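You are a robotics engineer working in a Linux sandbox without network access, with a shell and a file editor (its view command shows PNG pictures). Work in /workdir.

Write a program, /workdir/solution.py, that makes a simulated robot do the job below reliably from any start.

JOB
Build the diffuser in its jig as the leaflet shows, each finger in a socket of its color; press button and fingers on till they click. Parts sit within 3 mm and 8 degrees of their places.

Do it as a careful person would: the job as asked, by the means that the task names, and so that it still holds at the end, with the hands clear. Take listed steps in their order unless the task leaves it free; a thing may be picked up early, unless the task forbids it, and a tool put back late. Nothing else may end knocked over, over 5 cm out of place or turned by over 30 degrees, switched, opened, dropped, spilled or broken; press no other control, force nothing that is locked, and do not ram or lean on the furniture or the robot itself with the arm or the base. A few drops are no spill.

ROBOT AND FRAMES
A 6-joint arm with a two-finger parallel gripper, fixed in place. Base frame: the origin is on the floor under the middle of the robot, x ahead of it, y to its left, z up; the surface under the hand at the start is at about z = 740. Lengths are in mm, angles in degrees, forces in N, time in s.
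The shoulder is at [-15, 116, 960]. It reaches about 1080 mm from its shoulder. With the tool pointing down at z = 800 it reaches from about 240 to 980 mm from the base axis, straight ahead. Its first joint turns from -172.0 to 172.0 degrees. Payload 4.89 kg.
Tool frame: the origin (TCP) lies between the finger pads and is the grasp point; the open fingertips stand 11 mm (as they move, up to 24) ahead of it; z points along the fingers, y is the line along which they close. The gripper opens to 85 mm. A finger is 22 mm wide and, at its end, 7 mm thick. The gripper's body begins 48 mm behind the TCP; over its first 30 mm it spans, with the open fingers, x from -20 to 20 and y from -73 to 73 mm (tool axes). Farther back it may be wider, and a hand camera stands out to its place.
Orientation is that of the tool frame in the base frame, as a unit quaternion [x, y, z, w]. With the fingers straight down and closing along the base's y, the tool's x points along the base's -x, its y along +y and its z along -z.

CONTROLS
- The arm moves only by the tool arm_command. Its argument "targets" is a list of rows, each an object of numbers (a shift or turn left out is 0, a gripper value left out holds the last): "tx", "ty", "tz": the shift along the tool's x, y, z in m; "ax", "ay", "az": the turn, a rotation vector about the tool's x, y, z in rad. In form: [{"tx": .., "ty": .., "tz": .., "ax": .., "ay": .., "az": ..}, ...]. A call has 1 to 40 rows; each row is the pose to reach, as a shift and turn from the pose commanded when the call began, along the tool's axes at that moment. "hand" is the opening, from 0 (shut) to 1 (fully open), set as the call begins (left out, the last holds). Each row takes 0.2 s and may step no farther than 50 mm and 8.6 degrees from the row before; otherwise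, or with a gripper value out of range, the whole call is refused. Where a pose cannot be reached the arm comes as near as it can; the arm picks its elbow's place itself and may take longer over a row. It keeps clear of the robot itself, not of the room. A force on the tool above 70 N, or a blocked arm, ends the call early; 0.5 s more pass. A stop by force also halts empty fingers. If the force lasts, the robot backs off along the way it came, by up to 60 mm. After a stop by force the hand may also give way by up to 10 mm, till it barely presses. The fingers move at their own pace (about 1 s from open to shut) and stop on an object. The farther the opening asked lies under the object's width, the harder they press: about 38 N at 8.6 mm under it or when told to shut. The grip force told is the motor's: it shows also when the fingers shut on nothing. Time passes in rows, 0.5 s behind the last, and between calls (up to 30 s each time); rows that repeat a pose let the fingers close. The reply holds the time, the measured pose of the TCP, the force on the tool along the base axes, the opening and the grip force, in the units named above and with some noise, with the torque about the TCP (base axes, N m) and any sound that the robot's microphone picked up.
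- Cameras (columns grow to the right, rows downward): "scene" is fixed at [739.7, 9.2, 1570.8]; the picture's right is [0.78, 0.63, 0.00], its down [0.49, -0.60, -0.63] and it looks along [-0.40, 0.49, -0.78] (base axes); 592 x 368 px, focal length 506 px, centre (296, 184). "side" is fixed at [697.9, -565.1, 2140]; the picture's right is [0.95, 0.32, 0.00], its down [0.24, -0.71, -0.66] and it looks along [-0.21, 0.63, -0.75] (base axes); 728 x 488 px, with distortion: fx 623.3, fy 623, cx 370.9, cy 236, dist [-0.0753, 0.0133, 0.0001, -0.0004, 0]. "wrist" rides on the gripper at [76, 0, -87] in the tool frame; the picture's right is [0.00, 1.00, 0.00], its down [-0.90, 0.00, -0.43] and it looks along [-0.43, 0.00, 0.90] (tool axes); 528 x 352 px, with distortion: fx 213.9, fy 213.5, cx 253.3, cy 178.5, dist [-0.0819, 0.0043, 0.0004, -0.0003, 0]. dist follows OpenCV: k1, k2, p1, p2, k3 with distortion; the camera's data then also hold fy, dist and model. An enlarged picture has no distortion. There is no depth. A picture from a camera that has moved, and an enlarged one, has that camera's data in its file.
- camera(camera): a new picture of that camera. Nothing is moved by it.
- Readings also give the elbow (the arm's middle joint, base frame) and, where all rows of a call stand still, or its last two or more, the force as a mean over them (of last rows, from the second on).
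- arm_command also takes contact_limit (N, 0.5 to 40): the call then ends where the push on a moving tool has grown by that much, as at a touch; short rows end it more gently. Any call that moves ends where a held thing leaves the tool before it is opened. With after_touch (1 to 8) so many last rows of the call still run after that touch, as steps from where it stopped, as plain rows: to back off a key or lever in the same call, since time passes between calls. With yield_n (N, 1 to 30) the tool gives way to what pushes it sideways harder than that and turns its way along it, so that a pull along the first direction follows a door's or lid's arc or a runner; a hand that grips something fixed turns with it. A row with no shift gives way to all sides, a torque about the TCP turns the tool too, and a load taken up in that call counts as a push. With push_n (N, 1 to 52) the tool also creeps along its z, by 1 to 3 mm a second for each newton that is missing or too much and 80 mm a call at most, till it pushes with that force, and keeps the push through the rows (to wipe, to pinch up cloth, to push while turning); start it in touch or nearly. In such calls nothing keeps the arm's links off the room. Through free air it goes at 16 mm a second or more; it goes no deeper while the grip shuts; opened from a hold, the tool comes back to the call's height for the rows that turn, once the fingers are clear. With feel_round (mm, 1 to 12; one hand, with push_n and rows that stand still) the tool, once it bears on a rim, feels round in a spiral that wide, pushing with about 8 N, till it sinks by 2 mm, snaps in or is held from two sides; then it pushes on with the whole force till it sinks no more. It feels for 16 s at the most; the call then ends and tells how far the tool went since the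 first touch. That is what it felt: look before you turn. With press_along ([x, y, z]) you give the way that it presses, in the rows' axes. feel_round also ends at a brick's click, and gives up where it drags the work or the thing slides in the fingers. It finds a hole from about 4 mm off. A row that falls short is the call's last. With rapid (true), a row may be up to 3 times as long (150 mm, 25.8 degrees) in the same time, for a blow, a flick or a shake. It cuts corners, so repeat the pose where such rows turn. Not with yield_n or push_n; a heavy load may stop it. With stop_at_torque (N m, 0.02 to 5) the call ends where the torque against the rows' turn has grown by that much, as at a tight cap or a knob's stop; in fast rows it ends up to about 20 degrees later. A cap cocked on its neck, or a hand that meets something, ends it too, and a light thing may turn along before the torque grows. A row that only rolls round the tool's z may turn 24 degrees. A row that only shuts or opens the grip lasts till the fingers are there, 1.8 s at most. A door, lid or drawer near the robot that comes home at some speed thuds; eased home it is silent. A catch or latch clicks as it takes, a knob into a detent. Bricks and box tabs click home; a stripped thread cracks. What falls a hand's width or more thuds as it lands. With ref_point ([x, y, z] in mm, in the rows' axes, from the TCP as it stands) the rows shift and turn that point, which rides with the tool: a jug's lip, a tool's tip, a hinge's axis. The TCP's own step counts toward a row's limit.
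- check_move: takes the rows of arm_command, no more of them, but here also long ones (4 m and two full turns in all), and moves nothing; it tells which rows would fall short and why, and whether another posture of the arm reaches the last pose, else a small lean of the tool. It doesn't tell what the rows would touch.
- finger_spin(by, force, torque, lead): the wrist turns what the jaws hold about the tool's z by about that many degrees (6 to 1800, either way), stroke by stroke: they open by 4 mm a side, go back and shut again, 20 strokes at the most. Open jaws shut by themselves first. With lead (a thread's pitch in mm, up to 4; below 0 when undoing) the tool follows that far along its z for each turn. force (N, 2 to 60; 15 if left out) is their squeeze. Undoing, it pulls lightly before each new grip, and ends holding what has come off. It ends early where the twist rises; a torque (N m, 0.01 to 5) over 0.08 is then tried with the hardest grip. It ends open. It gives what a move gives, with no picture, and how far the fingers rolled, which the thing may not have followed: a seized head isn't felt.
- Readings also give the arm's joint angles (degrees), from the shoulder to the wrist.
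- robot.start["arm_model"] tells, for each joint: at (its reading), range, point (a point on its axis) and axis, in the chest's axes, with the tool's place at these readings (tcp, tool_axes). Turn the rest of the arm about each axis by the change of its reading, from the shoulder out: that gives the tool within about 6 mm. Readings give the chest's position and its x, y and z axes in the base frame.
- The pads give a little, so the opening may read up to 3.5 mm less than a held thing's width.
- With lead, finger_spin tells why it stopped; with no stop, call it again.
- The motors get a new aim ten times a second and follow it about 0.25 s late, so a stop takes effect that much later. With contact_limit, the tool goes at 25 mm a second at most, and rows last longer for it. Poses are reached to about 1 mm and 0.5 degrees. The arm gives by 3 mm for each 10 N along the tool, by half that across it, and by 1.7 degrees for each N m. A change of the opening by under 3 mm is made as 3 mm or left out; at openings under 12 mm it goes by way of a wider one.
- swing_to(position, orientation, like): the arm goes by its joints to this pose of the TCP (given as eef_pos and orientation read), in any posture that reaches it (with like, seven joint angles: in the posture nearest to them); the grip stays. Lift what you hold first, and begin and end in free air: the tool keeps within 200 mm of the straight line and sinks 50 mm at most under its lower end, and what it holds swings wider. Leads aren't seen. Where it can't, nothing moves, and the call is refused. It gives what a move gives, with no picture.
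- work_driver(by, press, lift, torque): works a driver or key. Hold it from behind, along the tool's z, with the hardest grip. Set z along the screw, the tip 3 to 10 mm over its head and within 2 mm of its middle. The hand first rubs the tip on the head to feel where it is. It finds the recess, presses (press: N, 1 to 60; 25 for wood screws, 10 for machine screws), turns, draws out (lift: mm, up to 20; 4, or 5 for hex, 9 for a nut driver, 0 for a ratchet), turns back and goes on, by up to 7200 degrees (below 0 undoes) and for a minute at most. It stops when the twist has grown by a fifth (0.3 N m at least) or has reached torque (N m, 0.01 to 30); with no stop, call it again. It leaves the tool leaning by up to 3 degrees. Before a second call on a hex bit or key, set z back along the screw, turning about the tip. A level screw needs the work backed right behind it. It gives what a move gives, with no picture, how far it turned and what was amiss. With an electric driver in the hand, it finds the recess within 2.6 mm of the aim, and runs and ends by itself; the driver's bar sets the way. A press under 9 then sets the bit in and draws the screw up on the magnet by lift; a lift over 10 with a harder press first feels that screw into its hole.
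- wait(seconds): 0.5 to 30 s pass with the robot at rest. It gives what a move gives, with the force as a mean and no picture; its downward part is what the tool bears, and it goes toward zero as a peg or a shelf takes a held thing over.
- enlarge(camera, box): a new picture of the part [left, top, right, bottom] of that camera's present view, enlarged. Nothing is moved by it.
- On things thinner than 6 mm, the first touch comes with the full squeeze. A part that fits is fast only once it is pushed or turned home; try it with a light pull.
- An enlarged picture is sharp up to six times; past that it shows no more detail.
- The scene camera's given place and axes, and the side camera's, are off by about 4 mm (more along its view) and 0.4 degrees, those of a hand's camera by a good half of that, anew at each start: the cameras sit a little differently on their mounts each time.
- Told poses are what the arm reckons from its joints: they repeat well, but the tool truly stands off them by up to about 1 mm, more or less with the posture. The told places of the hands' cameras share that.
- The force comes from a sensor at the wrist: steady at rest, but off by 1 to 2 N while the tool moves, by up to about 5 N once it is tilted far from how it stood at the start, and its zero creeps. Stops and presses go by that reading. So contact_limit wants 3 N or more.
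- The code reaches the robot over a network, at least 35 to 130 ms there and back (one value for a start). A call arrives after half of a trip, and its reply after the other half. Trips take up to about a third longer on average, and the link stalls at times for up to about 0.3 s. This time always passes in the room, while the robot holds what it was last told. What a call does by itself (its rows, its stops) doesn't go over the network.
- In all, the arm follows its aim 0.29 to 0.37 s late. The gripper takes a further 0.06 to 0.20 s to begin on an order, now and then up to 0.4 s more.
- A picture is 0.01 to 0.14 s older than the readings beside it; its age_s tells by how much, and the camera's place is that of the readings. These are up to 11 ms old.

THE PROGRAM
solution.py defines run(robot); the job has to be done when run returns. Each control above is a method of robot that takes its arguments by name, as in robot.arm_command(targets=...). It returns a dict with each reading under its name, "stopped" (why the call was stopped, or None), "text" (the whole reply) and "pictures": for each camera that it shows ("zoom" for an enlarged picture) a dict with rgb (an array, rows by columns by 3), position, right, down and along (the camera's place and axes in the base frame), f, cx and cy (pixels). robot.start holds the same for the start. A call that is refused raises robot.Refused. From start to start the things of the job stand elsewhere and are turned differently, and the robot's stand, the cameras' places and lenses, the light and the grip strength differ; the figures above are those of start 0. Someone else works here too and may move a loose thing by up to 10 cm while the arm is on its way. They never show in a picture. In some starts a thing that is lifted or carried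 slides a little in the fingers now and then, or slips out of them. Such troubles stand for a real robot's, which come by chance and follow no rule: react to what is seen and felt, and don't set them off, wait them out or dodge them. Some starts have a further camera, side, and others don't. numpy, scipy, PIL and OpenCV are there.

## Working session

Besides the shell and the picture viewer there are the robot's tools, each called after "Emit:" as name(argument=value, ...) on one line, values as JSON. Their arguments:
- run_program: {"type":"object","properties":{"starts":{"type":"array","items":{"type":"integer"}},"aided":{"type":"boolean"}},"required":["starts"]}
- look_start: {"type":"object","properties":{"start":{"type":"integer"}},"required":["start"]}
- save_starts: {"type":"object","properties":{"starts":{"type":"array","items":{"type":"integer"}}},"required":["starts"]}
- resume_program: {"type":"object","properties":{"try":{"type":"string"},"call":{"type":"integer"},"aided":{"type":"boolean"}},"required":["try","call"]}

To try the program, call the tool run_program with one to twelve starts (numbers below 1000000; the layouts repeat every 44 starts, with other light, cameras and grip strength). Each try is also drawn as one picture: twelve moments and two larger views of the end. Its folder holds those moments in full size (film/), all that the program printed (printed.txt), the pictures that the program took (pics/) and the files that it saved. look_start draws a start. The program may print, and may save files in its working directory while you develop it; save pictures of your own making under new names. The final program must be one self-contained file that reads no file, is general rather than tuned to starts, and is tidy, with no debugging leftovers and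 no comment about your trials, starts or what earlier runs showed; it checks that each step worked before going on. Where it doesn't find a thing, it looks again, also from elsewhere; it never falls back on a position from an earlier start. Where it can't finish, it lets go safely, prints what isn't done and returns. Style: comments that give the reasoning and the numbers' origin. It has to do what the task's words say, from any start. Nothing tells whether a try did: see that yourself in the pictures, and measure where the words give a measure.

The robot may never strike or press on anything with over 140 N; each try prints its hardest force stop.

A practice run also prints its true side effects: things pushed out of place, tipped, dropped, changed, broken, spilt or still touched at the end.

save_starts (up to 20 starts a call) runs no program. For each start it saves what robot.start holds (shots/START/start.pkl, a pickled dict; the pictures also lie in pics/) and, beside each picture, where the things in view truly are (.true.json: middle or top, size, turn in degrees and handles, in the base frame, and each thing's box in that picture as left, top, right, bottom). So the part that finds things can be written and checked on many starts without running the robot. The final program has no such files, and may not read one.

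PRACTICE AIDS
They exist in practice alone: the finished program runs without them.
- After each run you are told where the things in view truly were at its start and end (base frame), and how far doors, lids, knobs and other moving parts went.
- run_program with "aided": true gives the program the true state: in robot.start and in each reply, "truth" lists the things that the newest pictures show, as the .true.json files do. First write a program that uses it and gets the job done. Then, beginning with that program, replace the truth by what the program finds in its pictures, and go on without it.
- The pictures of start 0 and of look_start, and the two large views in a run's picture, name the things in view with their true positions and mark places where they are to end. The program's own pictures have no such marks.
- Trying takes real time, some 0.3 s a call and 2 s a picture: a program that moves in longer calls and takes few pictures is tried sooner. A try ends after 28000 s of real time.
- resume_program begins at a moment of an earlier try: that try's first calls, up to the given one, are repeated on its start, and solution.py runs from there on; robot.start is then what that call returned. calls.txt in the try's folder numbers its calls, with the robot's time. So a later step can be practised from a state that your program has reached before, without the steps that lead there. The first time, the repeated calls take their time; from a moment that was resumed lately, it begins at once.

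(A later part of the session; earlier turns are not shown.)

Emit:
run_program(starts=[92,93,94,95,97,99], aided=true)

```text
start 92: the program ran to its end; ended at 1007 s after 609 calls; force stops 0; side effects: none; picture: runs/023_start92/film.png
truly, at the start (base frame, mm): air baffle middle [400.0, 658.0, 752.0], turned -54.0 degrees; face plate middle [474.0, 777.0, 751.0], turned -47.0 degrees; center button middle [341.0, 533.0, 749.0], turned 83.0 degrees; long finger middle [476.0, 439.0, 747.0], turned -135.0 degrees; long finger middle [510.0, 383.0, 747.0], turned -74.0 degrees; long finger middle [340.0, 614.0, 747.0], turned -77.0 degrees; short finger middle [672.0, 571.0, 747.0], turned 133.0 degrees; short finger middle [661.0, 637.0, 747.0], turned 94.0 degrees; short finger middle [353.0, 472.0, 747.0], turned -112.0 degrees; lamp lens middle [249.0, 722.0, 753.0], turned -45.0 degrees; heat dial middle [205.0, 766.0, 748.0], turned -5.0 degrees; small roller middle [162.0, 810.0, 771.0], turned -45.0 degrees; medium roller middle [300.0, 773.0, 771.0], turned -45.0 degrees; small roller middle [256.0, 817.0, 771.0], turned -45.0 degrees; medium roller middle [212.0, 861.0, 771.0], turned -45.0 degrees; pin tub middle [95.0, 862.0, 757.0], turned -45.0 degrees
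truly, at the end (base frame, mm): air baffle middle [528.0, 625.0, 809.0], turned -47.0 degrees; face plate middle [527.0, 626.0, 830.0], turned -44.0 degrees; center button middle [527.0, 625.0, 850.0], turned 76.0 degrees; long finger middle [500.0, 597.0, 842.0], turned 6.0 degrees; long finger middle [566.0, 617.0, 842.0], turned 157.0 degrees; long finger middle [516.0, 664.0, 842.0], turned -80.0 degrees; short finger middle [555.0, 655.0, 836.0], turned 16.0 degrees; short finger middle [488.0, 635.0, 836.0], turned -45.0 degrees; short finger middle [539.0, 588.0, 836.0], turned -93.0 degrees; diffuser bowl middle [527.0, 625.0, 796.0], turned -42.0 degrees; red gift box lid flap middle [520.0, 294.0, 742.0], turned to 0.1 degrees (shut 90.0, open 0.0); lamp lens middle [249.0, 722.0, 753.0], turned -45.0 degrees; medium roller middle [300.0, 773.0, 771.0], turned -45.0 degrees; red gift box lid middle [580.0, 233.0, 742.0], turned to -0.0 degrees (shut 90.0, open 0.0); red gift box right lid wing middle [654.0, 312.0, 742.0], turned to 0.0 degrees (shut 90.0, open 0.0); red gift box left lid wing middle [502.0, 159.0, 742.0], turned to 0.0 degrees (shut 90.0, open 0.0)
truly, parts that move: red gift box right lid wing turns from 90 (shut) to 0 (open) degrees: 0 at the start, 0 to 0 on the way, 0 at the end; red gift box lid flap turns from 90 (shut) to 0 (open) degrees: -0 at the start, -0 to 0.1 on the way, 0.1 at the end; red gift box lid turns from 90 (shut) to 0 (open) degrees: -0 at the start, -0 to -0 on the way, -0 at the end; red gift box right back ear turns from 90 (shut) to 0 (open) degrees: 0 at the start, 0 to 0 on the way, 0 at the end; red gift box back wall turns from 90 (shut) to 0 (open) degrees: -0 at the start, -0 to -0 on the way, 0 at the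 end; red gift box left lid wing turns from 90 (shut) to 0 (open) degrees: 0 at the start, 0 to 0 on the way, 0 at the end; red gift box right side turns from 90 (shut) to 0 (open) degrees: -0 at the start, -0 to -0 on the way, -0 at the end
98 DROP pink [ 136. -118.   42.] tilt 22
102 trying again: the long finger slipped out of the hand
114 DROP pink [  83. -109.   64.] tilt 29
118 trying again: the long finger slipped out of the hand
130 DROP pink [ 152. -148.   62.] tilt 40
134 trying again: the long finger slipped out of the hand
142 trying again: the long finger is no longer where it was
193 trying again: the long finger is no longer where it was
221 DROP pink [101. -66.  89.] tilt 0
225 trying again: the long finger slipped out of the hand
233 trying again: the long finger is no longer where it was
255 trying again: the long finger is no longer where it was
264 DROP pink [ 176. -101.   50.] tilt 0
268 trying again: the long finger slipped out of the hand
284 trying again: the long finger slipped out of the hand
292 trying again: the long finger is no longer where it was
312 trying again: the long finger is no longer where it was
356 trying again: the long finger is no longer where it was
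441 trying again: the short finger slipped out of the hand

start 93: the program ran to its end; ended at 994 s after 600 calls; force stops 0; side effects: none; picture: runs/023_start93/film.png
truly, at the start (base frame, mm): air baffle middle [268.0, 533.0, 752.0], turned -170.0 degrees; face plate middle [358.0, 838.0, 751.0], turned -48.0 degrees; center button middle [266.0, 777.0, 749.0], turned -34.0 degrees; long finger middle [394.0, 399.0, 747.0], turned -80.0 degrees; long finger middle [325.0, 467.0, 747.0], turned -74.0 degrees; long finger middle [312.0, 629.0, 747.0], turned 88.0 degrees; short finger middle [479.0, 762.0, 747.0], turned 19.0 degrees; short finger middle [591.0, 451.0, 747.0], turned 118.0 degrees; short finger middle [537.0, 673.0, 747.0], turned -12.0 degrees; red gift box middle [606.0, 137.0, 741.0], turned 45.0 degrees; red gift box back wall middle [538.0, 204.0, 741.0], turned to -0.0 degrees (shut 90.0, open 0.0); red gift box left back ear middle [455.0, 117.0, 741.0], turned to 0.0 degrees (shut 90.0, open 0.0); red gift box left side middle [521.0, 52.0, 741.0], turned to -0.0 degrees (shut 90.0, open 0.0); red gift box lid middle [475.0, 268.0, 741.0], turned to -0.0 degrees (shut 90.0, open 0.0); red gift box front wall middle [673.0, 69.0, 741.0], turned to -0.0 degrees (shut 90.0, open 0.0); red gift box left lid wing middle [396.0, 193.0, 741.0], turned to 0.0 degrees (shut 90.0, open 0.0)
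truly, at the end (base frame, mm): air baffle middle [421.0, 661.0, 809.0], turned 172.0 degrees; face plate middle [421.0, 661.0, 830.0], turned -46.0 degrees; center button middle [421.0, 661.0, 850.0], turned -96.0 degrees; long finger middle [393.0, 633.0, 842.0], turned 27.0 degrees; long finger middle [460.0, 650.0, 842.0], turned 20.0 degrees; long finger middle [411.0, 700.0, 842.0], turned -86.0 degrees; short finger middle [450.0, 689.0, 836.0], turned 87.0 degrees; short finger middle [431.0, 622.0, 836.0], turned 2.0 degrees; short finger middle [383.0, 672.0, 836.0], turned 33.0 degrees; diffuser bowl middle [421.0, 661.0, 796.0], turned -48.0 degrees; red gift box lid flap middle [414.0, 328.0, 741.0], turned to -0.0 degrees (shut 90.0, open 0.0); lamp lens middle [143.0, 758.0, 753.0], turned -45.0 degrees; medium roller middle [194.0, 809.0, 771.0], turned -45.0 degrees; red gift box lid middle [475.0, 268.0, 741.0], turned to -0.0 degrees (shut 90.0, open 0.0); red gift box right lid wing middle [549.0, 346.0, 741.0], turned to 0.0 degrees (shut 90.0, open 0.0); red gift box left lid wing middle [396.0, 193.0, 741.0], turned to 0.0 degrees (shut 90.0, open 0.0)
truly, parts that move: red gift box back wall turns from 90 (shut) to 0 (open) degrees: -0 at the start, -0 to -0 on the way, -0 at the end; red gift box left back ear turns from 90 (shut) to 0 (open) degrees: 0 at the start, 0 to 0 on the way, 0 at the end; red gift box left side turns from 90 (shut) to 0 (open) degrees: -0 at the start, -0 to -0 on the way, -0 at the end; red gift box lid turns from 90 (shut) to 0 (open) degrees: -0 at the start, -0 to -0 on the way, -0 at the end; red gift box front wall turns from 90 (shut) to 0 (open) degrees: -0 at the start, -0 to -0 on the way, -0 at the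 end; red gift box left lid wing turns from 90 (shut) to 0 (open) degrees: 0 at the start, 0 to 0 on the way, 0 at the end; red gift box right lid wing turns from 90 (shut) to 0 (open) degrees: 0 at the start, 0 to 0 on the way, 0 at the end; red gift box lid flap turns from 90 (shut) to 0 (open) degrees: -0 at the start, -0 to -0 on the way, -0 at the end
56 trying again: the face plate is no longer where it was
148 DROP pink [ 117. -157.   36.] tilt 48
152 trying again: the long finger slipped out of the hand
164 DROP pink [ 127. -152.   41.] tilt 95
168 trying again: the long finger slipped out of the hand
199 DROP pink [156. -82.  73.] tilt 0
203 trying again: the long finger slipped out of the hand
248 DROP pink [ 98. -28. 120.] tilt 0
252 trying again: the long finger slipped out of the hand
297 trying again: the long finger slipped out of the hand
368 DROP pink [-37.  23. 146.] tilt 0
372 trying again: the long finger slipped out of the hand
401 DROP pink [  51. -167.   36.] tilt 66
405 trying again: the long finger slipped out of the hand

start 94: the program ran to its end; ended at 747 s after 480 calls; force stops 0; side effects: none; picture: runs/023_start94/film.png
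truly, at the start (base frame, mm): air baffle middle [295.0, 468.0, 752.0], turned 71.0 degrees; face plate middle [318.0, 784.0, 751.0], turned -38.0 degrees; center button middle [354.0, 500.0, 749.0], turned 52.0 degrees; long finger middle [256.0, 694.0, 747.0], turned 162.0 degrees; long finger middle [447.0, 729.0, 747.0], turned -87.0 degrees; long finger middle [254.0, 611.0, 747.0], turned -108.0 degrees; short finger middle [232.0, 499.0, 747.0], turned 78.0 degrees; short finger middle [557.0, 589.0, 747.0], turned -152.0 degrees; short finger middle [257.0, 389.0, 747.0], turned -152.0 degrees; red gift box lid flap middle [379.0, 293.0, 741.0], turned to -0.0 degrees (shut 90.0, open 0.0); red gift box lid middle [439.0, 232.0, 741.0], turned to -0.0 degrees (shut 90.0, open 0.0); red gift box right lid wing middle [514.0, 311.0, 741.0], turned to 0.0 degrees (shut 90.0, open 0.0); red gift box left lid wing middle [361.0, 158.0, 741.0], turned to 0.0 degrees (shut 90.0, open 0.0); diffuser bowl middle [385.0, 626.0, 796.0], turned -45.0 degrees; red gift box back wall middle [503.0, 169.0, 741.0], turned to -0.0 degrees (shut 90.0, open 0.0); folding brush middle [624.0, 342.0, 750.0], turned -42.0 degrees
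truly, at the end (base frame, mm): air baffle middle [385.0, 626.0, 809.0], turned 71.0 degrees; face plate middle [385.0, 625.0, 830.0], turned -46.0 degrees; center button middle [385.0, 626.0, 850.0], turned 55.0 degrees; long finger middle [423.0, 615.0, 842.0], turned -110.0 degrees; long finger middle [375.0, 664.0, 842.0], turned -84.0 degrees; long finger middle [356.0, 598.0, 842.0], turned 66.0 degrees; short finger middle [414.0, 653.0, 836.0], turned -99.0 degrees; short finger middle [395.0, 587.0, 836.0], turned 93.0 degrees; short finger middle [347.0, 636.0, 836.0], turned -27.0 degrees; diffuser bowl middle [385.0, 626.0, 796.0], turned -45.0 degrees; red gift box lid flap middle [379.0, 293.0, 741.0], turned to -0.0 degrees (shut 90.0, open 0.0); lamp lens middle [108.0, 722.0, 753.0], turned -45.0 degrees; medium roller middle [159.0, 773.0, 771.0], turned -45.0 degrees; red gift box lid middle [439.0, 232.0, 741.0], turned to -0.0 degrees (shut 90.0, open 0.0); red gift box right lid wing middle [514.0, 311.0, 741.0], turned to 0.0 degrees (shut 90.0, open 0.0); red gift box left lid wing middle [361.0, 158.0, 741.0], turned to 0.0 degrees (shut 90.0, open 0.0)
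truly, parts that move: red gift box lid flap turns from 90 (shut) to 0 (open) degrees: -0 at the start, -0 to -0 on the way, -0 at the end; red gift box lid turns from 90 (shut) to 0 (open) degrees: -0 at the start, -0 to -0 on the way, -0 at the end; red gift box right lid wing turns from 90 (shut) to 0 (open) degrees: 0 at the start, 0 to 0 on the way, 0 at the end; red gift box left lid wing turns from 90 (shut) to 0 (open) degrees: 0 at the start, 0 to 0 on the way, 0 at the end; red gift box back wall turns from 90 (shut) to 0 (open) degrees: -0 at the start, -0 to -0 on the way, -0 at the end; red gift box right back ear turns from 90 (shut) to 0 (open) degrees: 0 at the start, 0 to 0 on the way, 0 at the end; red gift box left back ear turns from 90 (shut) to 0 (open) degrees: 0 at the start, 0 to 0 on the way, 0 at the end
147 DROP pink [ 60.   6. 151.] tilt 0
151 trying again: the long finger slipped out of the hand
165 DROP pink [ 57. -99. 161.] tilt 96
169 trying again: the long finger slipped out of the hand
181 DROP pink [212. -63.  38.] tilt 40
185 trying again: the long finger slipped out of the hand
197 DROP pink [  16. -137.  163.] tilt 95
201 trying again: the long finger slipped out of the hand
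290 DROP pink [  44. -197.   42.] tilt 95
294 trying again: the long finger slipped out of the hand
306 DROP pink [ 133. -125.   39.] tilt 31
310 trying again: the long finger slipped out of the hand

start 95: the program ran to its end; ended at 994 s after 574 calls; force stops 0; side effects: df bowl tipped; df bowl was pushed out of place; picture: runs/023_start95/film.png
truly, at the start (base frame, mm): air baffle middle [611.0, 635.0, 752.0], turned -55.0 degrees; face plate middle [388.0, 715.0, 751.0], turned -132.0 degrees; center button middle [327.0, 406.0, 749.0], turned -164.0 degrees; long finger middle [528.0, 358.0, 747.0], turned -13.0 degrees; long finger middle [573.0, 689.0, 747.0], turned 59.0 degrees; long finger middle [670.0, 547.0, 747.0], turned -180.0 degrees; short finger middle [324.0, 539.0, 747.0], turned 135.0 degrees; short finger middle [466.0, 478.0, 747.0], turned 105.0 degrees; short finger middle [415.0, 540.0, 747.0], turned 151.0 degrees; diffuser bowl middle [491.0, 590.0, 796.0], turned -45.0 degrees; lamp lens middle [214.0, 687.0, 753.0], turned -45.0 degrees
truly, at the end (base frame, mm): air baffle middle [396.0, 575.0, 791.0], turned -46.0 degrees; face plate middle [384.0, 560.0, 800.0], turned 159.0 degrees; center button middle [373.0, 546.0, 809.0], turned 146.0 degrees; long finger middle [366.0, 577.0, 834.0], turned 119.0 degrees; long finger middle [344.0, 438.0, 762.0], turned -32.0 degrees; long finger middle [356.0, 549.0, 771.0], turned -28.0 degrees; short finger middle [383.0, 505.0, 747.0], turned -140.0 degrees; short finger middle [544.0, 396.0, 760.0], turned 31.0 degrees; short finger middle [390.0, 529.0, 774.0], turned -29.0 degrees; diffuser bowl middle [403.0, 584.0, 787.0], turned -40.0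 degrees; red gift box lid flap middle [485.0, 257.0, 741.0], turned to -0.0 degrees (shut 90.0, open 0.0); lamp lens middle [214.0, 687.0, 753.0], turned -45.0 degrees; medium roller middle [265.0, 738.0, 771.0], turned -45.0 degrees; red gift box lid middle [545.0, 197.0, 741.0], turned to -0.0 degrees (shut 90.0, open 0.0); red gift box right lid wing middle [620.0, 276.0, 741.0], turned to 0.0 degrees (shut 90.0, open 0.0); red gift box left lid wing middle [467.0, 123.0, 741.0], turned to 0.0 degrees (shut 90.0, open 0.0)
truly, parts that move: red gift box right lid wing turns from 90 (shut) to 0 (open) degrees: 0 at the start, 0 to 0 on the way, 0 at the end; red gift box lid flap turns from 90 (shut) to 0 (open) degrees: -0 at the start, -0 to -0 on the way, -0 at the end; red gift box lid turns from 90 (shut) to 0 (open) degrees: -0 at the start, -0 to -0 on the way, -0 at the end; red gift box right back ear turns from 90 (shut) to 0 (open) degrees: 0 at the start, 0 to 0 on the way, 0 at the end; red gift box back wall turns from 90 (shut) to 0 (open) degrees: -0 at the start, -0 to -0 on the way, -0 at the end; red gift box left lid wing turns from 90 (shut) to 0 (open) degrees: 0 at the start, 0 to 0 on the way, 0 at the end
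100 trying again: the fingers did not close on the long finger
226 DROP pink [  -5. -196.   31.] tilt 95
230 trying again: the long finger slipped out of the hand
259 DROP pink [-35.  21. 125.] tilt 0
263 trying again: the long finger slipped out of the hand
294 DROP teal [ 175. -100.   99.] tilt 0
298 trying again: the short finger slipped out of the hand
312 DROP teal [ 36. -20. 153.] tilt 0
316 trying again: the short finger slipped out of the hand
346 DROP teal [ -53. -166.   42.] tilt 90
350 trying again: the short finger slipped out of the hand
380 DROP teal [ -0.  41. 125.] tilt 0
384 trying again: the short finger slipped out of the hand
398 trying again: the fingers did not close on the short finger
412 trying again: the fingers did not close on the short finger
439 trying again: the hand touched something on its way to the short finger
486 trying again: the bowl is not seen upright in its jig
507 trying again: the bowl is not seen upright in its jig
528 trying again: the bowl is not seen upright in its jig
547 trying again: the bowl is not seen upright in its jig
566 trying again: the bowl is not seen upright in its jig
566 Stopped: a step failed ten times. Not fitted: short finger, short finger.

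start 97: the program ran to its end; ended at 899 s after 534 calls; force stops 0; side effects: none; picture: runs/023_start97/film.png
truly, at the start (base frame, mm): air baffle middle [351.0, 568.0, 752.0], turned 158.0 degrees; face plate middle [332.0, 795.0, 751.0], turned -35.0 degrees; center button middle [680.0, 600.0, 749.0], turned 124.0 degrees; long finger middle [612.0, 483.0, 747.0], turned -58.0 degrees; long finger middle [260.0, 658.0, 747.0], turned -157.0 degrees; long finger middle [386.0, 423.0, 747.0], turned 8.0 degrees; short finger middle [411.0, 493.0, 747.0], turned 4.0 degrees; short finger middle [582.0, 650.0, 747.0], turned 58.0 degrees; short finger middle [589.0, 705.0, 747.0], turned 141.0 degrees; red gift box back wall middle [574.0, 239.0, 741.0], turned to -0.0 degrees (shut 90.0, open 0.0); red gift box middle [641.0, 172.0, 741.0], turned 45.0 degrees; red gift box left back ear middle [491.0, 153.0, 741.0], turned to 0.0 degrees (shut 90.0, open 0.0); red gift box left side middle [556.0, 87.0, 741.0], turned to -0.0 degrees (shut 90.0, open 0.0); red gift box lid middle [510.0, 303.0, 741.0], turned to -0.0 degrees (shut 90.0, open 0.0); red gift box left lid wing middle [432.0, 229.0, 741.0], turned to 0.0 degrees (shut 90.0, open 0.0); red gift box right back ear middle [661.0, 322.0, 741.0], turned to 0.0 degrees (shut 90.0, open 0.0)
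truly, at the end (base frame, mm): air baffle middle [456.0, 697.0, 809.0], turned 156.0 degrees; face plate middle [456.0, 696.0, 830.0], turned -45.0 degrees; center button middle [457.0, 696.0, 850.0], turned 141.0 degrees; long finger middle [495.0, 686.0, 842.0], turned 142.0 degrees; long finger middle [446.0, 735.0, 842.0], turned 166.0 degrees; long finger middle [428.0, 668.0, 842.0], turned 167.0 degrees; short finger middle [466.0, 658.0, 836.0], turned 34.0 degrees; short finger middle [418.0, 707.0, 836.0], turned 53.0 degrees; short finger middle [485.0, 725.0, 836.0], turned -7.0 degrees; diffuser bowl middle [457.0, 696.0, 796.0], turned -45.0 degrees; red gift box lid flap middle [450.0, 363.0, 741.0], turned to -0.0 degrees (shut 90.0, open 0.0); lamp lens middle [179.0, 793.0, 753.0], turned -45.0 degrees; medium roller middle [229.0, 844.0, 771.0], turned -45.0 degrees; red gift box lid middle [510.0, 303.0, 741.0], turned to -0.0 degrees (shut 90.0, open 0.0); red gift box right lid wing middle [584.0, 382.0, 741.0], turned to 0.0 degrees (shut 90.0, open 0.0); red gift box left lid wing middle [432.0, 229.0, 741.0], turned to 0.0 degrees (shut 90.0, open 0.0)
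truly, parts that move: red gift box back wall turns from 90 (shut) to 0 (open) degrees: -0 at the start, -0 to -0 on the way, -0 at the end; red gift box left back ear turns from 90 (shut) to 0 (open) degrees: 0 at the start, 0 to 0 on the way, 0 at the end; red gift box left side turns from 90 (shut) to 0 (open) degrees: -0 at the start, -0 to -0 on the way, -0 at the end; red gift box lid turns from 90 (shut) to 0 (open) degrees: -0 at the start, -0 to -0 on the way, -0 at the end; red gift box left lid wing turns from 90 (shut) to 0 (open) degrees: 0 at the start, 0 to 0 on the way, 0 at the end; red gift box right back ear turns from 90 (shut) to 0 (open) degrees: 0 at the start, 0 to 0 on the way, 0 at the end; red gift box right lid wing turns from 90 (shut) to 0 (open) degrees: 0 at the start, 0 to 0 on the way, 0 at the end; red gift box lid flap turns from 90 (shut) to 0 (open) degrees: -0 at the start, -0 to -0 on the way, -0 at the end
121 DROP pink [ -0. -40. 153.] tilt 0
125 trying again: the long finger slipped out of the hand
171 DROP pink [ 37.  25. 145.] tilt 0
175 trying again: the long finger slipped out of the hand
295 DROP teal [ 106. -182.   40.] tilt 90
299 trying again: the short finger slipped out of the hand
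366 DROP teal [175. -99.  93.] tilt 0
370 trying again: the short finger slipped out of the hand
436 DROP teal [124.  48. 131.] tilt 90
440 trying again: the short finger slipped out of the hand
470 DROP teal [136. -66.  82.] tilt 0
474 trying again: the short finger slipped out of the hand

start 99: the program ran to its end; ended at 1066 s after 603 calls; force stops 0; side effects: none; picture: runs/023_start99/film.png
truly, at the start (base frame, mm): air baffle middle [170.0, 630.0, 752.0], turned 11.0 degrees; face plate middle [324.0, 840.0, 751.0], turned -41.0 degrees; center button middle [574.0, 557.0, 749.0], turned -122.0 degrees; long finger middle [286.0, 631.0, 747.0], turned -100.0 degrees; long finger middle [338.0, 651.0, 747.0], turned -92.0 degrees; long finger middle [560.0, 692.0, 747.0], turned 163.0 degrees; short finger middle [638.0, 629.0, 747.0], turned 6.0 degrees; short finger middle [487.0, 816.0, 747.0], turned 142.0 degrees; short finger middle [235.0, 740.0, 747.0], turned 21.0 degrees
truly, at the end (base frame, mm): air baffle middle [420.0, 732.0, 809.0], turned -11.0 degrees; face plate middle [420.0, 732.0, 830.0], turned -45.0 degrees; center button middle [420.0, 732.0, 850.0], turned -104.0 degrees; long finger middle [392.0, 704.0, 842.0], turned 162.0 degrees; long finger middle [458.0, 722.0, 842.0], turned 150.0 degrees; long finger middle [409.0, 771.0, 842.0], turned 173.0 degrees; short finger middle [430.0, 694.0, 836.0], turned -67.0 degrees; short finger middle [381.0, 742.0, 836.0], turned -33.0 degrees; short finger middle [448.0, 761.0, 836.0], turned 59.0 degrees; diffuser bowl middle [420.0, 732.0, 796.0], turned -44.0 degrees; red gift box lid flap middle [414.0, 399.0, 741.0], turned to -0.0 degrees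 (shut 90.0, open 0.0); lamp lens middle [143.0, 828.0, 753.0], turned -45.0 degrees; medium roller middle [194.0, 879.0, 771.0], turned -45.0 degrees; red gift box lid middle [475.0, 338.0, 741.0], turned to -0.0 degrees (shut 90.0, open 0.0); red gift box right lid wing middle [549.0, 417.0, 741.0], turned to 0.0 degrees (shut 90.0, open 0.0); red gift box left lid wing middle [396.0, 264.0, 741.0], turned to 0.0 degrees (shut 90.0, open 0.0)
truly, parts that move: red gift box right lid wing turns from 90 (shut) to 0 (open) degrees: 0 at the start, 0 to 0 on the way, 0 at the end; red gift box lid flap turns from 90 (shut) to 0 (open) degrees: -0 at the start, -0 to -0 on the way, -0 at the end; red gift box right back ear turns from 90 (shut) to 0 (open) degrees: 0 at the start, 0 to 0 on the way, 0 at the end; red gift box lid turns from 90 (shut) to 0 (open) degrees: -0 at the start, -0 to -0 on the way, -0 at the end; red gift box back wall turns from 90 (shut) to 0 (open) degrees: -0 at the start, -0 to -0 on the way, -0 at the end; red gift box left lid wing turns from 90 (shut) to 0 (open) degrees: 0 at the start, 0 to 0 on the way, 0 at the end
120 DROP pink [ 20.  28. 152.] tilt 0
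124 trying again: the long finger slipped out of the hand
168 DROP pink [ -10. -173.   40.] tilt 95
172 trying again: the long finger slipped out of the hand
208 DROP pink [ 33.  21. 125.] tilt 0
212 trying again: the long finger slipped out of the hand
283 DROP pink [-36.  19. 125.] tilt 0
287 trying again: the long finger slipped out of the hand
364 trying again: the fingers did not close on the short finger
375 DROP teal [  -8. -205.   42.] tilt 90
379 trying again: the short finger slipped out of the hand
393 DROP teal [  20. -188.   37.] tilt 75
397 trying again: the short finger slipped out of the hand
458 trying again: the fingers did not close on the short finger
530 trying again: the fingers did not close on the short finger
543 trying again: the short finger slipped out of the hand
```

```bash
cd /workdir/dev; ./lg 023_start95 380 490 175 | grep -v "track <bowl\|mouth" | head -150
```

```text
[380 629.0] DROP teal [ -0. 41. 125.]
[381 629.0] . {'hand': 0.24} [519.2, 619.7, 892.0] F [0.1, 0.2, -0.2] w 20.5 0.1 []
[382 630.2] . {'hand': 0.0} [519.2, 619.7, 892.0] F [0.0, 0.3, -0.3] w 0.0 28.8 []
[383 631.5] . {'hand': 0.16} [519.2, 619.7, 892.0] F [0.0, 0.4, -0.3] w 14.0 0.0 []
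[384 634.1] PRINT trying again: the short finger slipped out of the hand
[384 634.1] fit_finger teal
[384 634.1] search teal
[384 634.1] survey [519.02 619.57 826.5 ]
[386 635.6] track <plate [491.43 590.35 818.58] ax[ 0. -0. 1.] x-134 m0.94> d [-0. 0.2 0.1] dax [-0. 0.] true-own [ 0.6 -0.3 0.4] tilt 0 yaw -164.0
[386 635.6] loose [('teal', 61, -98), ('teal', 14, 40)]
[388 640.5] track <plate [491.41 590.37 818.55] ax[ 0. -0. 1.] x-134 m0.95> d [ 0. -0. 0.] dax [0. 0.] true-own [ 0.6 -0.4 0.5] tilt 0 yaw -164.0
[388 640.5] loose [('teal', 61, -98), ('teal', 14, 40)]
[389 640.5] track <teal [523.35 615.76 833.5 ] ax[ 0.54 -0.84 -0. ] x110 m0.90> d [ 0. -0.7 -0.2] dax [0. 0.05] true-own [ 0.1 -0.7 0.5] tilt 92 yaw 34.0
[389 640.5] track <teal [532.04 601.34 833.5 ] ax[-0.49 0.87 -0. ] x-70 m0.49> d [-0. 0.4 0. ] dax [ 0. -0.01] true-own [ 0. -0.6 0.5] tilt 92 yaw 34.0
[389 640.5] study <teal [524.01 615.97 833.5 ] ax[ 0.5 -0.87 0. ] x-60 m0.00> <teal [523.35 615.76 833.5 ] ax[ 0.54 -0.84 -0. ] x110 m0.90>
[391 645.2] track <teal [523.25 615.77 833.57] ax[ 0.53 -0.84 0. ] x-57 m0.99> d [-0.1 -0.1 -0.1] dax [-0. -0.01] true-own [ 0.3 -0.7 0.4] tilt 92 yaw 34.0
[391 645.2] track <teal [523.01 615.63 834.51] ax[ 0.55 -0.84 -0.03] x119 m0.98> d [-0.9 -0.3 -0. ] dax [0.03 0.01] true-own [ 0.4 -0.6 -0.3] tilt 92 yaw 34.0
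[391 645.2] track <teal [532.36 601.65 831.4 ] ax[-0.53 0.77 0.35] x126 m0.61> d [-2.4 0.9 6.9] dax [ 0.53 -0.03] true-own [ 0.1 -0.1 -0.3] tilt 92 yaw 34.0
[391 645.2] track <teal [522.97 615.57 834.89] ax[ 0.55 -0.83 -0.06] x155 m0.99> d [ 8.7 -0.3 -3.3] dax [-0.75 -0.05] true-own [ 0.4 -0.6 -0.4] tilt 92 yaw 34.0
[391 645.2] track <teal [532.33 601.66 831.45] ax[-0.53 0.78 0.34] x140 m0.61> d [-1.9 1. 6.6] dax [ 0.4 -0.14] true-own [ 0.1 -0.1 -0.3] tilt 92 yaw 34.0
[391 645.2] track <teal [522.97 615.57 834.89] ax[ 0.55 -0.83 -0.06] x172 m0.99> d [ 7.1 1.7 -4.1] dax [-0.65 -0.17] true-own [ 0.4 -0.6 -0.4] tilt 92 yaw 34.0
[391 645.2] track <teal [532.42 601.66 831.19] ax[-0.53 0.76 0.38] x114 m0.62> d [-2.1 -0.3 5.2] dax [0.48 0.11] true-own [ 0. 0. -0.3] tilt 92 yaw 34.0
[391 645.2] track <teal [522.97 615.56 834.96] ax[ 0.55 -0.83 -0.06] x90 m0.98> d [ 8.6 -1.4 -1.9] dax [-0.74 0.09] true-own [ 0.4 -0.6 -0.4] tilt 92 yaw 34.0
[391 645.2] grip G(P([546.15 620.39 853.44] 212 13.0) open 38 shift way [ 0. 0. 27.])
[391 645.2] pick <teal [523.25 615.77 833.57] ax[ 0.53 -0.84 0. ] x-57 m0.99>
[392 645.2] . {'hand': np.float64(0.44)} [488.4, 631.9, 944.2] F [-0.2, -0.2, -0.3] w 38.0 0.1 []
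[394 658.7] track <teal [523.35 615.52 833.57] ax[ 0.54 -0.84 0. ] x-57 m0.90> d [-0. -0.1 0.3] dax [0. 0.01] true-own [ 0.1 -0.5 0.4] tilt 92 yaw 34.0
[395 658.7] . {'contact_limit': 5.0} [546.2, 620.5, 852.9] F [-0.4, -0.7, 0.0] w 38.0 0.1 []
[396 660.8] . {'hand': 0.0} [546.5, 620.6, 853.7] F [0.4, -0.7, 1.6] w 0.0 26.0 []
[397 662.3] . {'hand': np.float64(0.44)} [546.4, 620.6, 853.6] F [0.1, -0.9, 0.1] w 38.0 0.0 []
[398 665.3] PRINT trying again: the fingers did not close on the short finger
[398 665.3] fit_finger teal
[400 670.7] track <plate [491.36 589.88 818.92] ax[-0. -0. 1.] x-134 m0.94> d [0.4 0.3 0.4] dax [ 0. -0.] true-own [0.6 0.1 0.1] tilt 0 yaw -165.0
[400 670.7] loose [('teal', 61, -98), ('teal', 12, 32)]
[401 670.7] track <teal [517.67 611.88 833.5 ] ax[ 0.55 -0.83 -0. ] x124 m0.94> d [0. 1.6 0.8] dax [ 0. -0.11] true-own [0.7 0.1 0.5] tilt 92 yaw 34.0
[401 670.7] track <teal [527.34 598.72 833.5 ] ax[-0.63 0.77 0. ] x142 m0.54> d [ 0. -0.5 -0.4] dax [-0. -0.01] true-own [ 0.9 -0.2 0.5] tilt 92 yaw 34.0
[401 670.7] study <teal [515.96 611.48 833.5 ] ax[ 0.64 -0.77 0. ] x-50 m0.00> <teal [517.67 611.88 833.5 ] ax[ 0.55 -0.83 -0. ] x124 m0.94>
[403 673.5] track <teal [517.26 611.79 833.59] ax[ 0.57 -0.82 0. ] x-56 m0.95> d [-0.1 -0.4 -0.1] dax [-0. 0.01] true-own [1. 0.1 0.4] tilt 92 yaw 34.0
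[403 673.5] track <teal [517.25 611.77 834.58] ax[ 0.56 -0.83 -0.02] x124 m0.96> d [-1. -0. 0.] dax [ 0.03 -0. ] true-own [ 1. 0.1 -0.4] tilt 92 yaw 34.0
[403 673.5] track <teal [529.14 595.65 827.49] ax[-0.49 0.6 0.63] x135 m0.53> d [ 2.6 0.3 -1.6] dax [-0.22 -0.08] true-own [-2. 4.3 1.3] tilt 92 yaw 34.0
[403 673.5] track <teal [517.24 611.77 834.63] ax[ 0.56 -0.82 -0.03] x-178 m0.97> d [ 5. 2.8 -2.6] dax [-0.41 -0.19] true-own [ 1. 0.1 -0.4] tilt 92 yaw 34.0
[403 673.5] track <teal [526.86 598.12 834.79] ax[-0.59 0.81 -0.06] x-11 m0.48> d [ 1. -0.7 3.1] dax [-0.39 -0.21] true-own [ 1.1 0.1 -0.3] tilt 92 yaw 34.0
[403 673.5] track <teal [517.25 611.77 834.58] ax[ 0.56 -0.82 -0.03] x57 m0.98> d [-6.1 4.6 -1. ] dax [ 0.46 -0.24] true-own [ 1. 0.1 -0.4] tilt 92 yaw 34.0
[403 673.5] track <teal [526.82 598.13 831.69] ax[-0.56 0.77 0.32] x145 m0.55> d [1.3 0.6 1.5] dax [ 0.29 -0.18] true-own [ 0.8 0.5 -0.4] tilt 92 yaw 34.0
[403 673.5] track <teal [517.25 611.77 834.67] ax[ 0.56 -0.82 -0.03] x-169 m0.97> d [8.5 2.9 0.3] dax [-0.55 -0.22] true-own [ 1. 0.1 -0.4] tilt 92 yaw 34.0
[403 673.5] grip G(P([534.27 613.33 852.6 ] 214 -6.0) open 38 shift way [ 0. 0. 27.])
[403 673.5] pick <teal [517.26 611.79 833.59] ax[ 0.57 -0.82 0. ] x-56 m0.95>
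[405 683.6] track <teal [517.49 612.19 833.59] ax[ 0.54 -0.84 0. ] x-56 m0.82> d [ 0. 0.4 -0.2] dax [ 0. -0.03] true-own [ 1. -0.2 0.4] tilt 92 yaw 34.0
[406 683.6] . {'contact_limit': 5.0} [534.9, 613.3, 852.4] F [-0.3, 0.5, -0.6] w 38.0 0.1 []
[410 689.0] . {'hand': 0.0} [533.7, 613.7, 852.7] F [-0.3, -0.1, -0.1] w 0.0 29.2 []
[411 690.5] . {'hand': np.float64(0.44)} [533.8, 613.7, 852.7] F [-0.4, 0.2, -0.2] w 38.0 0.1 []
[412 693.5] PRINT trying again: the fingers did not close on the short finger
[412 693.5] fit_finger teal
[414 698.9] track <plate [491.92 590.1 818.42] ax[-0. -0. 1.] x-144 m0.60> d [-0.5 0.2 -0.1] dax [0. 0.] true-own [ 0.1 -0.1 0.6] tilt 0 yaw -175.0
[414 698.9] loose [('teal', 61, -98), ('teal', 12, 18)]
[415 698.9] track <teal [508.71 601.95 833.51] ax[ 0.27 -0.96 0. ] x-77 m0.81> d [-0. -0.9 0.6] dax [-0. 0.1] true-own [0.1 0.1 0.5] tilt 90 yaw -165.0
[415 698.9] track <teal [512.51 585.63 833.5 ] ax[-0.18 0.98 0. ] x101 m0.41> d [-0. 0. -0.6] dax [-0. 0.01] true-own [0. 0.2 0.5] tilt 90 yaw -165.0
[415 698.9] study <teal [509.52 602.7 833.5 ] ax[ 0.17 -0.98 0. ] x-80 m0.00> <teal [508.71 601.95 833.51] ax[ 0.27 -0.96 0. ] x-77 m0.81>
[417 701.8] track <teal [508.59 602.03 833.58] ax[ 0.27 -0.96 0. ] x-74 m0.88> d [-0.1 -0.1 -0.1] dax [-0. -0.] true-own [0.2 0. 0.4] tilt 90 yaw -165.0
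[417 701.8] track <teal [508.59 602.01 833.89] ax[ 0.27 -0.96 0.01] x-120 m0.89> d [-0.3 -0. 0. ] dax [-0. -0.] true-own [0.2 0. 0.1] tilt 90 yaw -165.0
[417 701.8] track <teal [512.45 585.74 833.38] ax[-0.19 0.98 0.06] x89 m0.49> d [3.7 0.6 1.3] dax [-0.15 -0.03] true-own [0.1 0.1 0.1] tilt 90 yaw -165.0
[417 701.8] track <teal [508.59 602.01 833.89] ax[ 0.27 -0.96 0. ] x-80 m0.88> d [ 1.5 -0.9 -1.2] dax [0.09 0.05] true-own [0.2 0. 0.1] tilt 90 yaw -165.0
[417 701.8] track <teal [512.46 585.74 833.16] ax[-0.19 0.98 0.08] x114 m0.49> d [3.2 0.6 1.6] dax [-0.03 -0.05] true-own [0.1 0.1 0.2] tilt 90 yaw -165.0
[417 701.8] track <teal [508.59 602.02 833.89] ax[ 0.27 -0.96 0.01] x-125 m0.89> d [ 3.3 -0.5 -1.6] dax [-0.05 0.03] true-own [0.2 0. 0.1] tilt 90 yaw -165.0
[417 701.8] track <teal [508.59 602.01 833.89] ax[ 0.27 -0.96 0. ] x-47 m0.88> d [ 4.2 -0.6 1.7] dax [-0.11 0.04] true-own [0.2 0. 0.1] tilt 90 yaw -165.0
[417 701.8] track <teal [512.46 585.75 833.44] ax[-0.19 0.98 0.04] x99 m0.51> d [ 3. 0.5 -1.7] dax [ 0.06 -0.04] true-own [0.1 0.1 0.2] tilt 90 yaw -165.0
[417 701.8] grip G(P([526.35 578.66 853.44] 315 -13.0) open 30 shift way [ 0. 0. 27.])
[417 701.8] pick <teal [508.59 602.03 833.58] ax[ 0.27 -0.96 0. ] x-74 m0.88>
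[418 701.8] . {'hand': np.float64(0.36)} [592.2, 600.8, 922.2] F [-0.1, -0.7, 0.2] w 30.0 0.1 []
[420 715.7] track <teal [508.3 602.12 833.58] ax[ 0.26 -0.97 0. ] x-74 m0.58> d [-0. -0.3 -0.2] dax [ 0. -0.01] true-own [ 0.6 -0.1 0.4] tilt 90 yaw -165.0
[421 715.7] . {'contact_limit': 5.0} [526.7, 579.1, 853.5] F [0.1, -0.5, -0.3] w 30.0 0.1 []
[424 720.0] . {'hand': 0.0} [525.9, 578.4, 853.9] F [0.3, -0.3, -0.4] w 13.5 36.0 []
[425 723.6] set_aside
[426 723.6] . {} [342.8, 442.1, 788.7] F [-0.1, 0.3, -0.2] w 14.0 35.6 ['heard: pop']
[427 733.8] . {'contact_limit': 4.0} [342.7, 442.0, 775.0] F [-0.5, -0.3, 0.5] w 14.0 35.7 ['stopped in row 7']
[427 735.8] let_go 45
[428 735.8] . {'hand': 0.24} [342.7, 442.1, 775.0] F [-0.6, -0.1, -0.5] w 20.8 0.0 []
[431 741.3] loose [('pink', -67, -123), ('teal', 62, -97), ('teal', -16, -136), ('teal', -45, -87), ('pink', 2, -211)]
[433 743.8] loose [('pink', -69, -128), ('teal', 61, -97), ('teal', -16, -137), ('teal', -46, -98), ('pink', 2, -216), ('pink', -71, -56)]
[434 743.8] track <teal [387.84 498.8 746.5 ] ax[-0.64 0.77 -0. ] x-28 m0.94> d [ 0. -0.3 0.4] dax [ 0. -0.] true-own [ 0.5 -0.2 0.5] tilt 90 yaw -140.0
[434 743.8] track <teal [376.71 511.26 746.5 ] ax[ 0.69 -0.72 -0. ] x133 m0.54> d [ 0. -0.2 -0.4] dax [0. 0.07] true-own [ 0.5 -0.2 0.5] tilt 90 yaw -140.0
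[434 743.8] grip G(P([374.29 514.99 766.02] 130 -40.0) open 25 way [ 0. 0. 27.])
[434 743.8] pick <teal [387.84 498.8 746.5 ] ax[-0.64 0.77 -0. ] x-28 m0.94>
[435 743.8] . {'hand': 0.29} [379.7, 544.1, 899.4] F [-0.3, -0.3, -0.2] w 24.8 0.1 []
[436 745.5] . {} [373.8, 517.7, 809.8] F [-8.4, -9.3, 40.4] w 24.8 0.2 ['heard: pop']
[437 751.3] track <teal [388.5 498.41 746.5 ] ax[-0.64 0.77 -0. ] x-43 m0.39> d [ 0. -0.3 -0.7] dax [ 0. -0.01] true-own [-0.2 0.2 0.5] tilt 90 yaw -140.0
[438 751.3] . {'contact_limit': 5.0} [374.0, 518.1, 808.1] F [-4.7, -2.2, 3.8] w 24.8 0.8 ['stopped in row 2']
[439 753.8] PRINT trying again: the hand touched something on its way to the short finger
[439 753.8] fit_finger teal
[441 758.0] loose [('pink', -69, -128), ('pink', -71, -56), ('pink', 2, -220), ('teal', 62, -98), ('teal', -16, -137), ('teal', -34, -118), ('pink', -27, -84)]
[442 758.0] track <teal [467.45 469.6 746.51] ax[-0.26 0.97 0. ] x103 m1.00> d [-0. -0.5 0.4] dax [-0. 0.09] true-own [0.7 0.3 0.5] tilt 90 yaw 105.0
[442 758.0] track <teal [463.44 485.97 746.5 ] ax[ 0.21 -0.98 -0. ] x115 m0.49> d [-0. -0.6 -0.5] dax [0. 0.04] true-own [0.8 0.2 0.5] tilt 90 yaw 105.0
[442 758.0] grip G(P([465.82 475.62 765.6 ] 285 -6.0) open 24 shift way [ 0. 0. 27.])
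[442 758.0] pick <teal [467.45 469.6 746.51] ax[-0.26 0.97 0. ] x103 m1.00>
[444 764.8] track <teal [467.57 469.87 746.52] ax[-0.26 0.97 0. ] x105 m1.00> d [-0. -0.2 0.2] dax [-0. -0.] true-own [0.6 0.1 0.5] tilt 90 yaw 105.0
[445 764.8] . {'contact_limit': 5.0} [467.6, 483.0, 766.0] F [-0.5, 0.0, -0.1] w 24.8 0.1 []
[449 770.2] . {'hand': 0.0} [465.5, 475.2, 765.7] F [0.3, -0.5, -1.0] w 14.0 35.9 []
[450 773.5] set_aside
[452 782.8] . {'contact_limit': 4.0} [285.5, 497.4, 766.1] F [0.0, -0.2, 0.0] w 14.0 35.7 ['stopped in row 10']
[452 785.4] let_go 45
[453 785.4] . {'hand': 0.25} [285.4, 497.3, 766.1] F [-0.1, -0.4, -0.2] w 21.2 0.0 []
[456 792.2] loose [('pink', -71, -56), ('teal', -34, -118), ('pink', -27, -84), ('pink', -67, -119), ('teal', -79, -212), ('teal', -17, -136), ('pink', 8, -214), ('teal', -103
[457 792.2] track <teal [291.83 499.62 746.5 ] ax[-0.9 -0.44 -0. ] x28 m0.98> d [0. 0.3 0.4] dax [ 0. -0.07] true-own [0.7 0. 0.5] tilt 90 yaw -64.0
[457 792.2] track <teal [276.91 491.81 746.5 ] ax[ 0.87 0.5 -0. ] x-145 m0.53> d [ 0. 0.4 -0.5] dax [ 0. -0.] true-own [0.8 0. 0.5] tilt 90 yaw -64.0
[457 792.2] grip G(P([272.84 490.4 766.02] 206 -40.0) open 25 way [ 0. 0. 27.])
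[457 792.2] pick <teal [291.83 499.62 746.5 ] ax[-0.9 -0.44 -0. ] x28 m0.98>
[458 792.2] . {'hand': 0.29} [249.2, 479.4, 899.2] F [-0.2, 0.2, -0.6] w 25.2 0.1 []
[460 801.1] track <teal [292.3 499.99 746.52] ax[-0.9 -0.43 -0. ] x26 m1.00> d [-0. -0.1 -0.6] dax [ 0. -0.] true-own [ 0.2 -0.4 0.5] tilt 90 yaw -64.0
[461 801.1] . {'contact_limit': 5.0} [272.4, 489.6, 765.6] F [-1.0, 1.5, -0.3] w 25.2 0.0 []
[465 806.5] . {'hand': 0.0} [272.9, 490.7, 765.2] F [-1.2, 1.6, -0.7] w 13.5 35.3 []
[466 809.7] stand_in_rack
[468 815.0] track <teal [543.64 395.26 789.59] ax[-0.01 -0. 1. ] x26 m1.00> d [ 0.1 0.3 -0. ] dax [-0.01 0. ] true-own [ 0.4 -0.2 0.1] tilt 0 yaw 13.0
[468 815.0] track <teal [543.64 395.26 789.59] ax[-0.01 -0. 1. ] x26 m1.00> d [ 0.1 0.3 -0. ] dax [-0.01 0. ] true-own [ 0.4 -0.2 0.1] tilt 0 yaw 13.0
[468 815.0] touch_down P([560.75 404.12 772.43] 206 49.9) 788.4276556368101
[472 819.1] . {'contact_limit': 5.0} [561.3, 403.7, 775.7] F [-0.3, -2.6, 1.3] w 13.5 36.1 ['stopped in row 9']
[472 821.5] let_go 45
[473 821.5] . {'hand': 0.24} [561.3, 403.7, 775.7] F [-0.4, -2.6, 1.2] w 20.5 0.0 []
[476 829.7] loose [('pink', -71, -56), ('teal', -34, -118), ('pink', -27, -84), ('pink', -67, -119), ('teal', -17, -136), ('pink', 8, -214), ('teal', -103, -87), ('teal', 175,
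[477 829.7] track <teal [544.06 395.78 751.51] ax[0. 0. 1.] x-0 m1.00> d [ 0.1 -0.2 0. ] dax [0. 0.] true-own [0.9 0.2 0.1] tilt 0 yaw 15.0
[477 829.7] grip G(P([544.06 395.78 778.59] 211 0.0) open 25 way [ 0. 0. 36.])
[477 829.7] pick <teal [544.06 395.78 751.51] ax[0. 0. 1.] x-0 m1.00>
[478 829.7] . {'hand': 0.29} [578.2, 412.2, 899.7] F [-0.1, -0.2, -0.5] w 24.5 0.0 []
[480 834.1] track <teal [544.12 396.07 751.52] ax[0. 0. 1.] x-0 m1.00> d [0.1 0.3 0. ] dax [0. 0.] true-own [ 0.9 -0.1 0.1] tilt 0 yaw 15.0
[481 834.1] . {'contact_limit': 5.0} [543.5, 395.1, 778.9] F [-0.1, -0.2, -0.2] w 24.5 0.0 []
[483 837.7] . {'hand': 0.0} [544.4, 395.6, 778.9] F [-0.2, -0.1, -0.1] w 14.0 36.1 []
[484 841.1] plug_in
[486 844.8] PRINT trying again: the bowl is not seen upright in its jig
[486 844.8] stand_in_rack
[488 848.6] track <teal [543.31 395.29 789.87] ax[-0.01 -0. 1. ] x35 m0.93> d [0.1 0.4 0.7] dax [-0. 0.] true-own [ 0.7 -0.3 -0.2] tilt 0 yaw 18.0
[488 848.6] track <teal [543.31 395.29 789.87] ax[-0.01 -0. 1. ] x35 m0.93> d [0.1 0.4 0.7] dax [-0. 0.] true-own [ 0.7 -0.3 -0.2] tilt 0 yaw 18.0
[488 848.6] touch_down P([544.08 396.06 778.89] 215 0.0) 794.8942994512026
```

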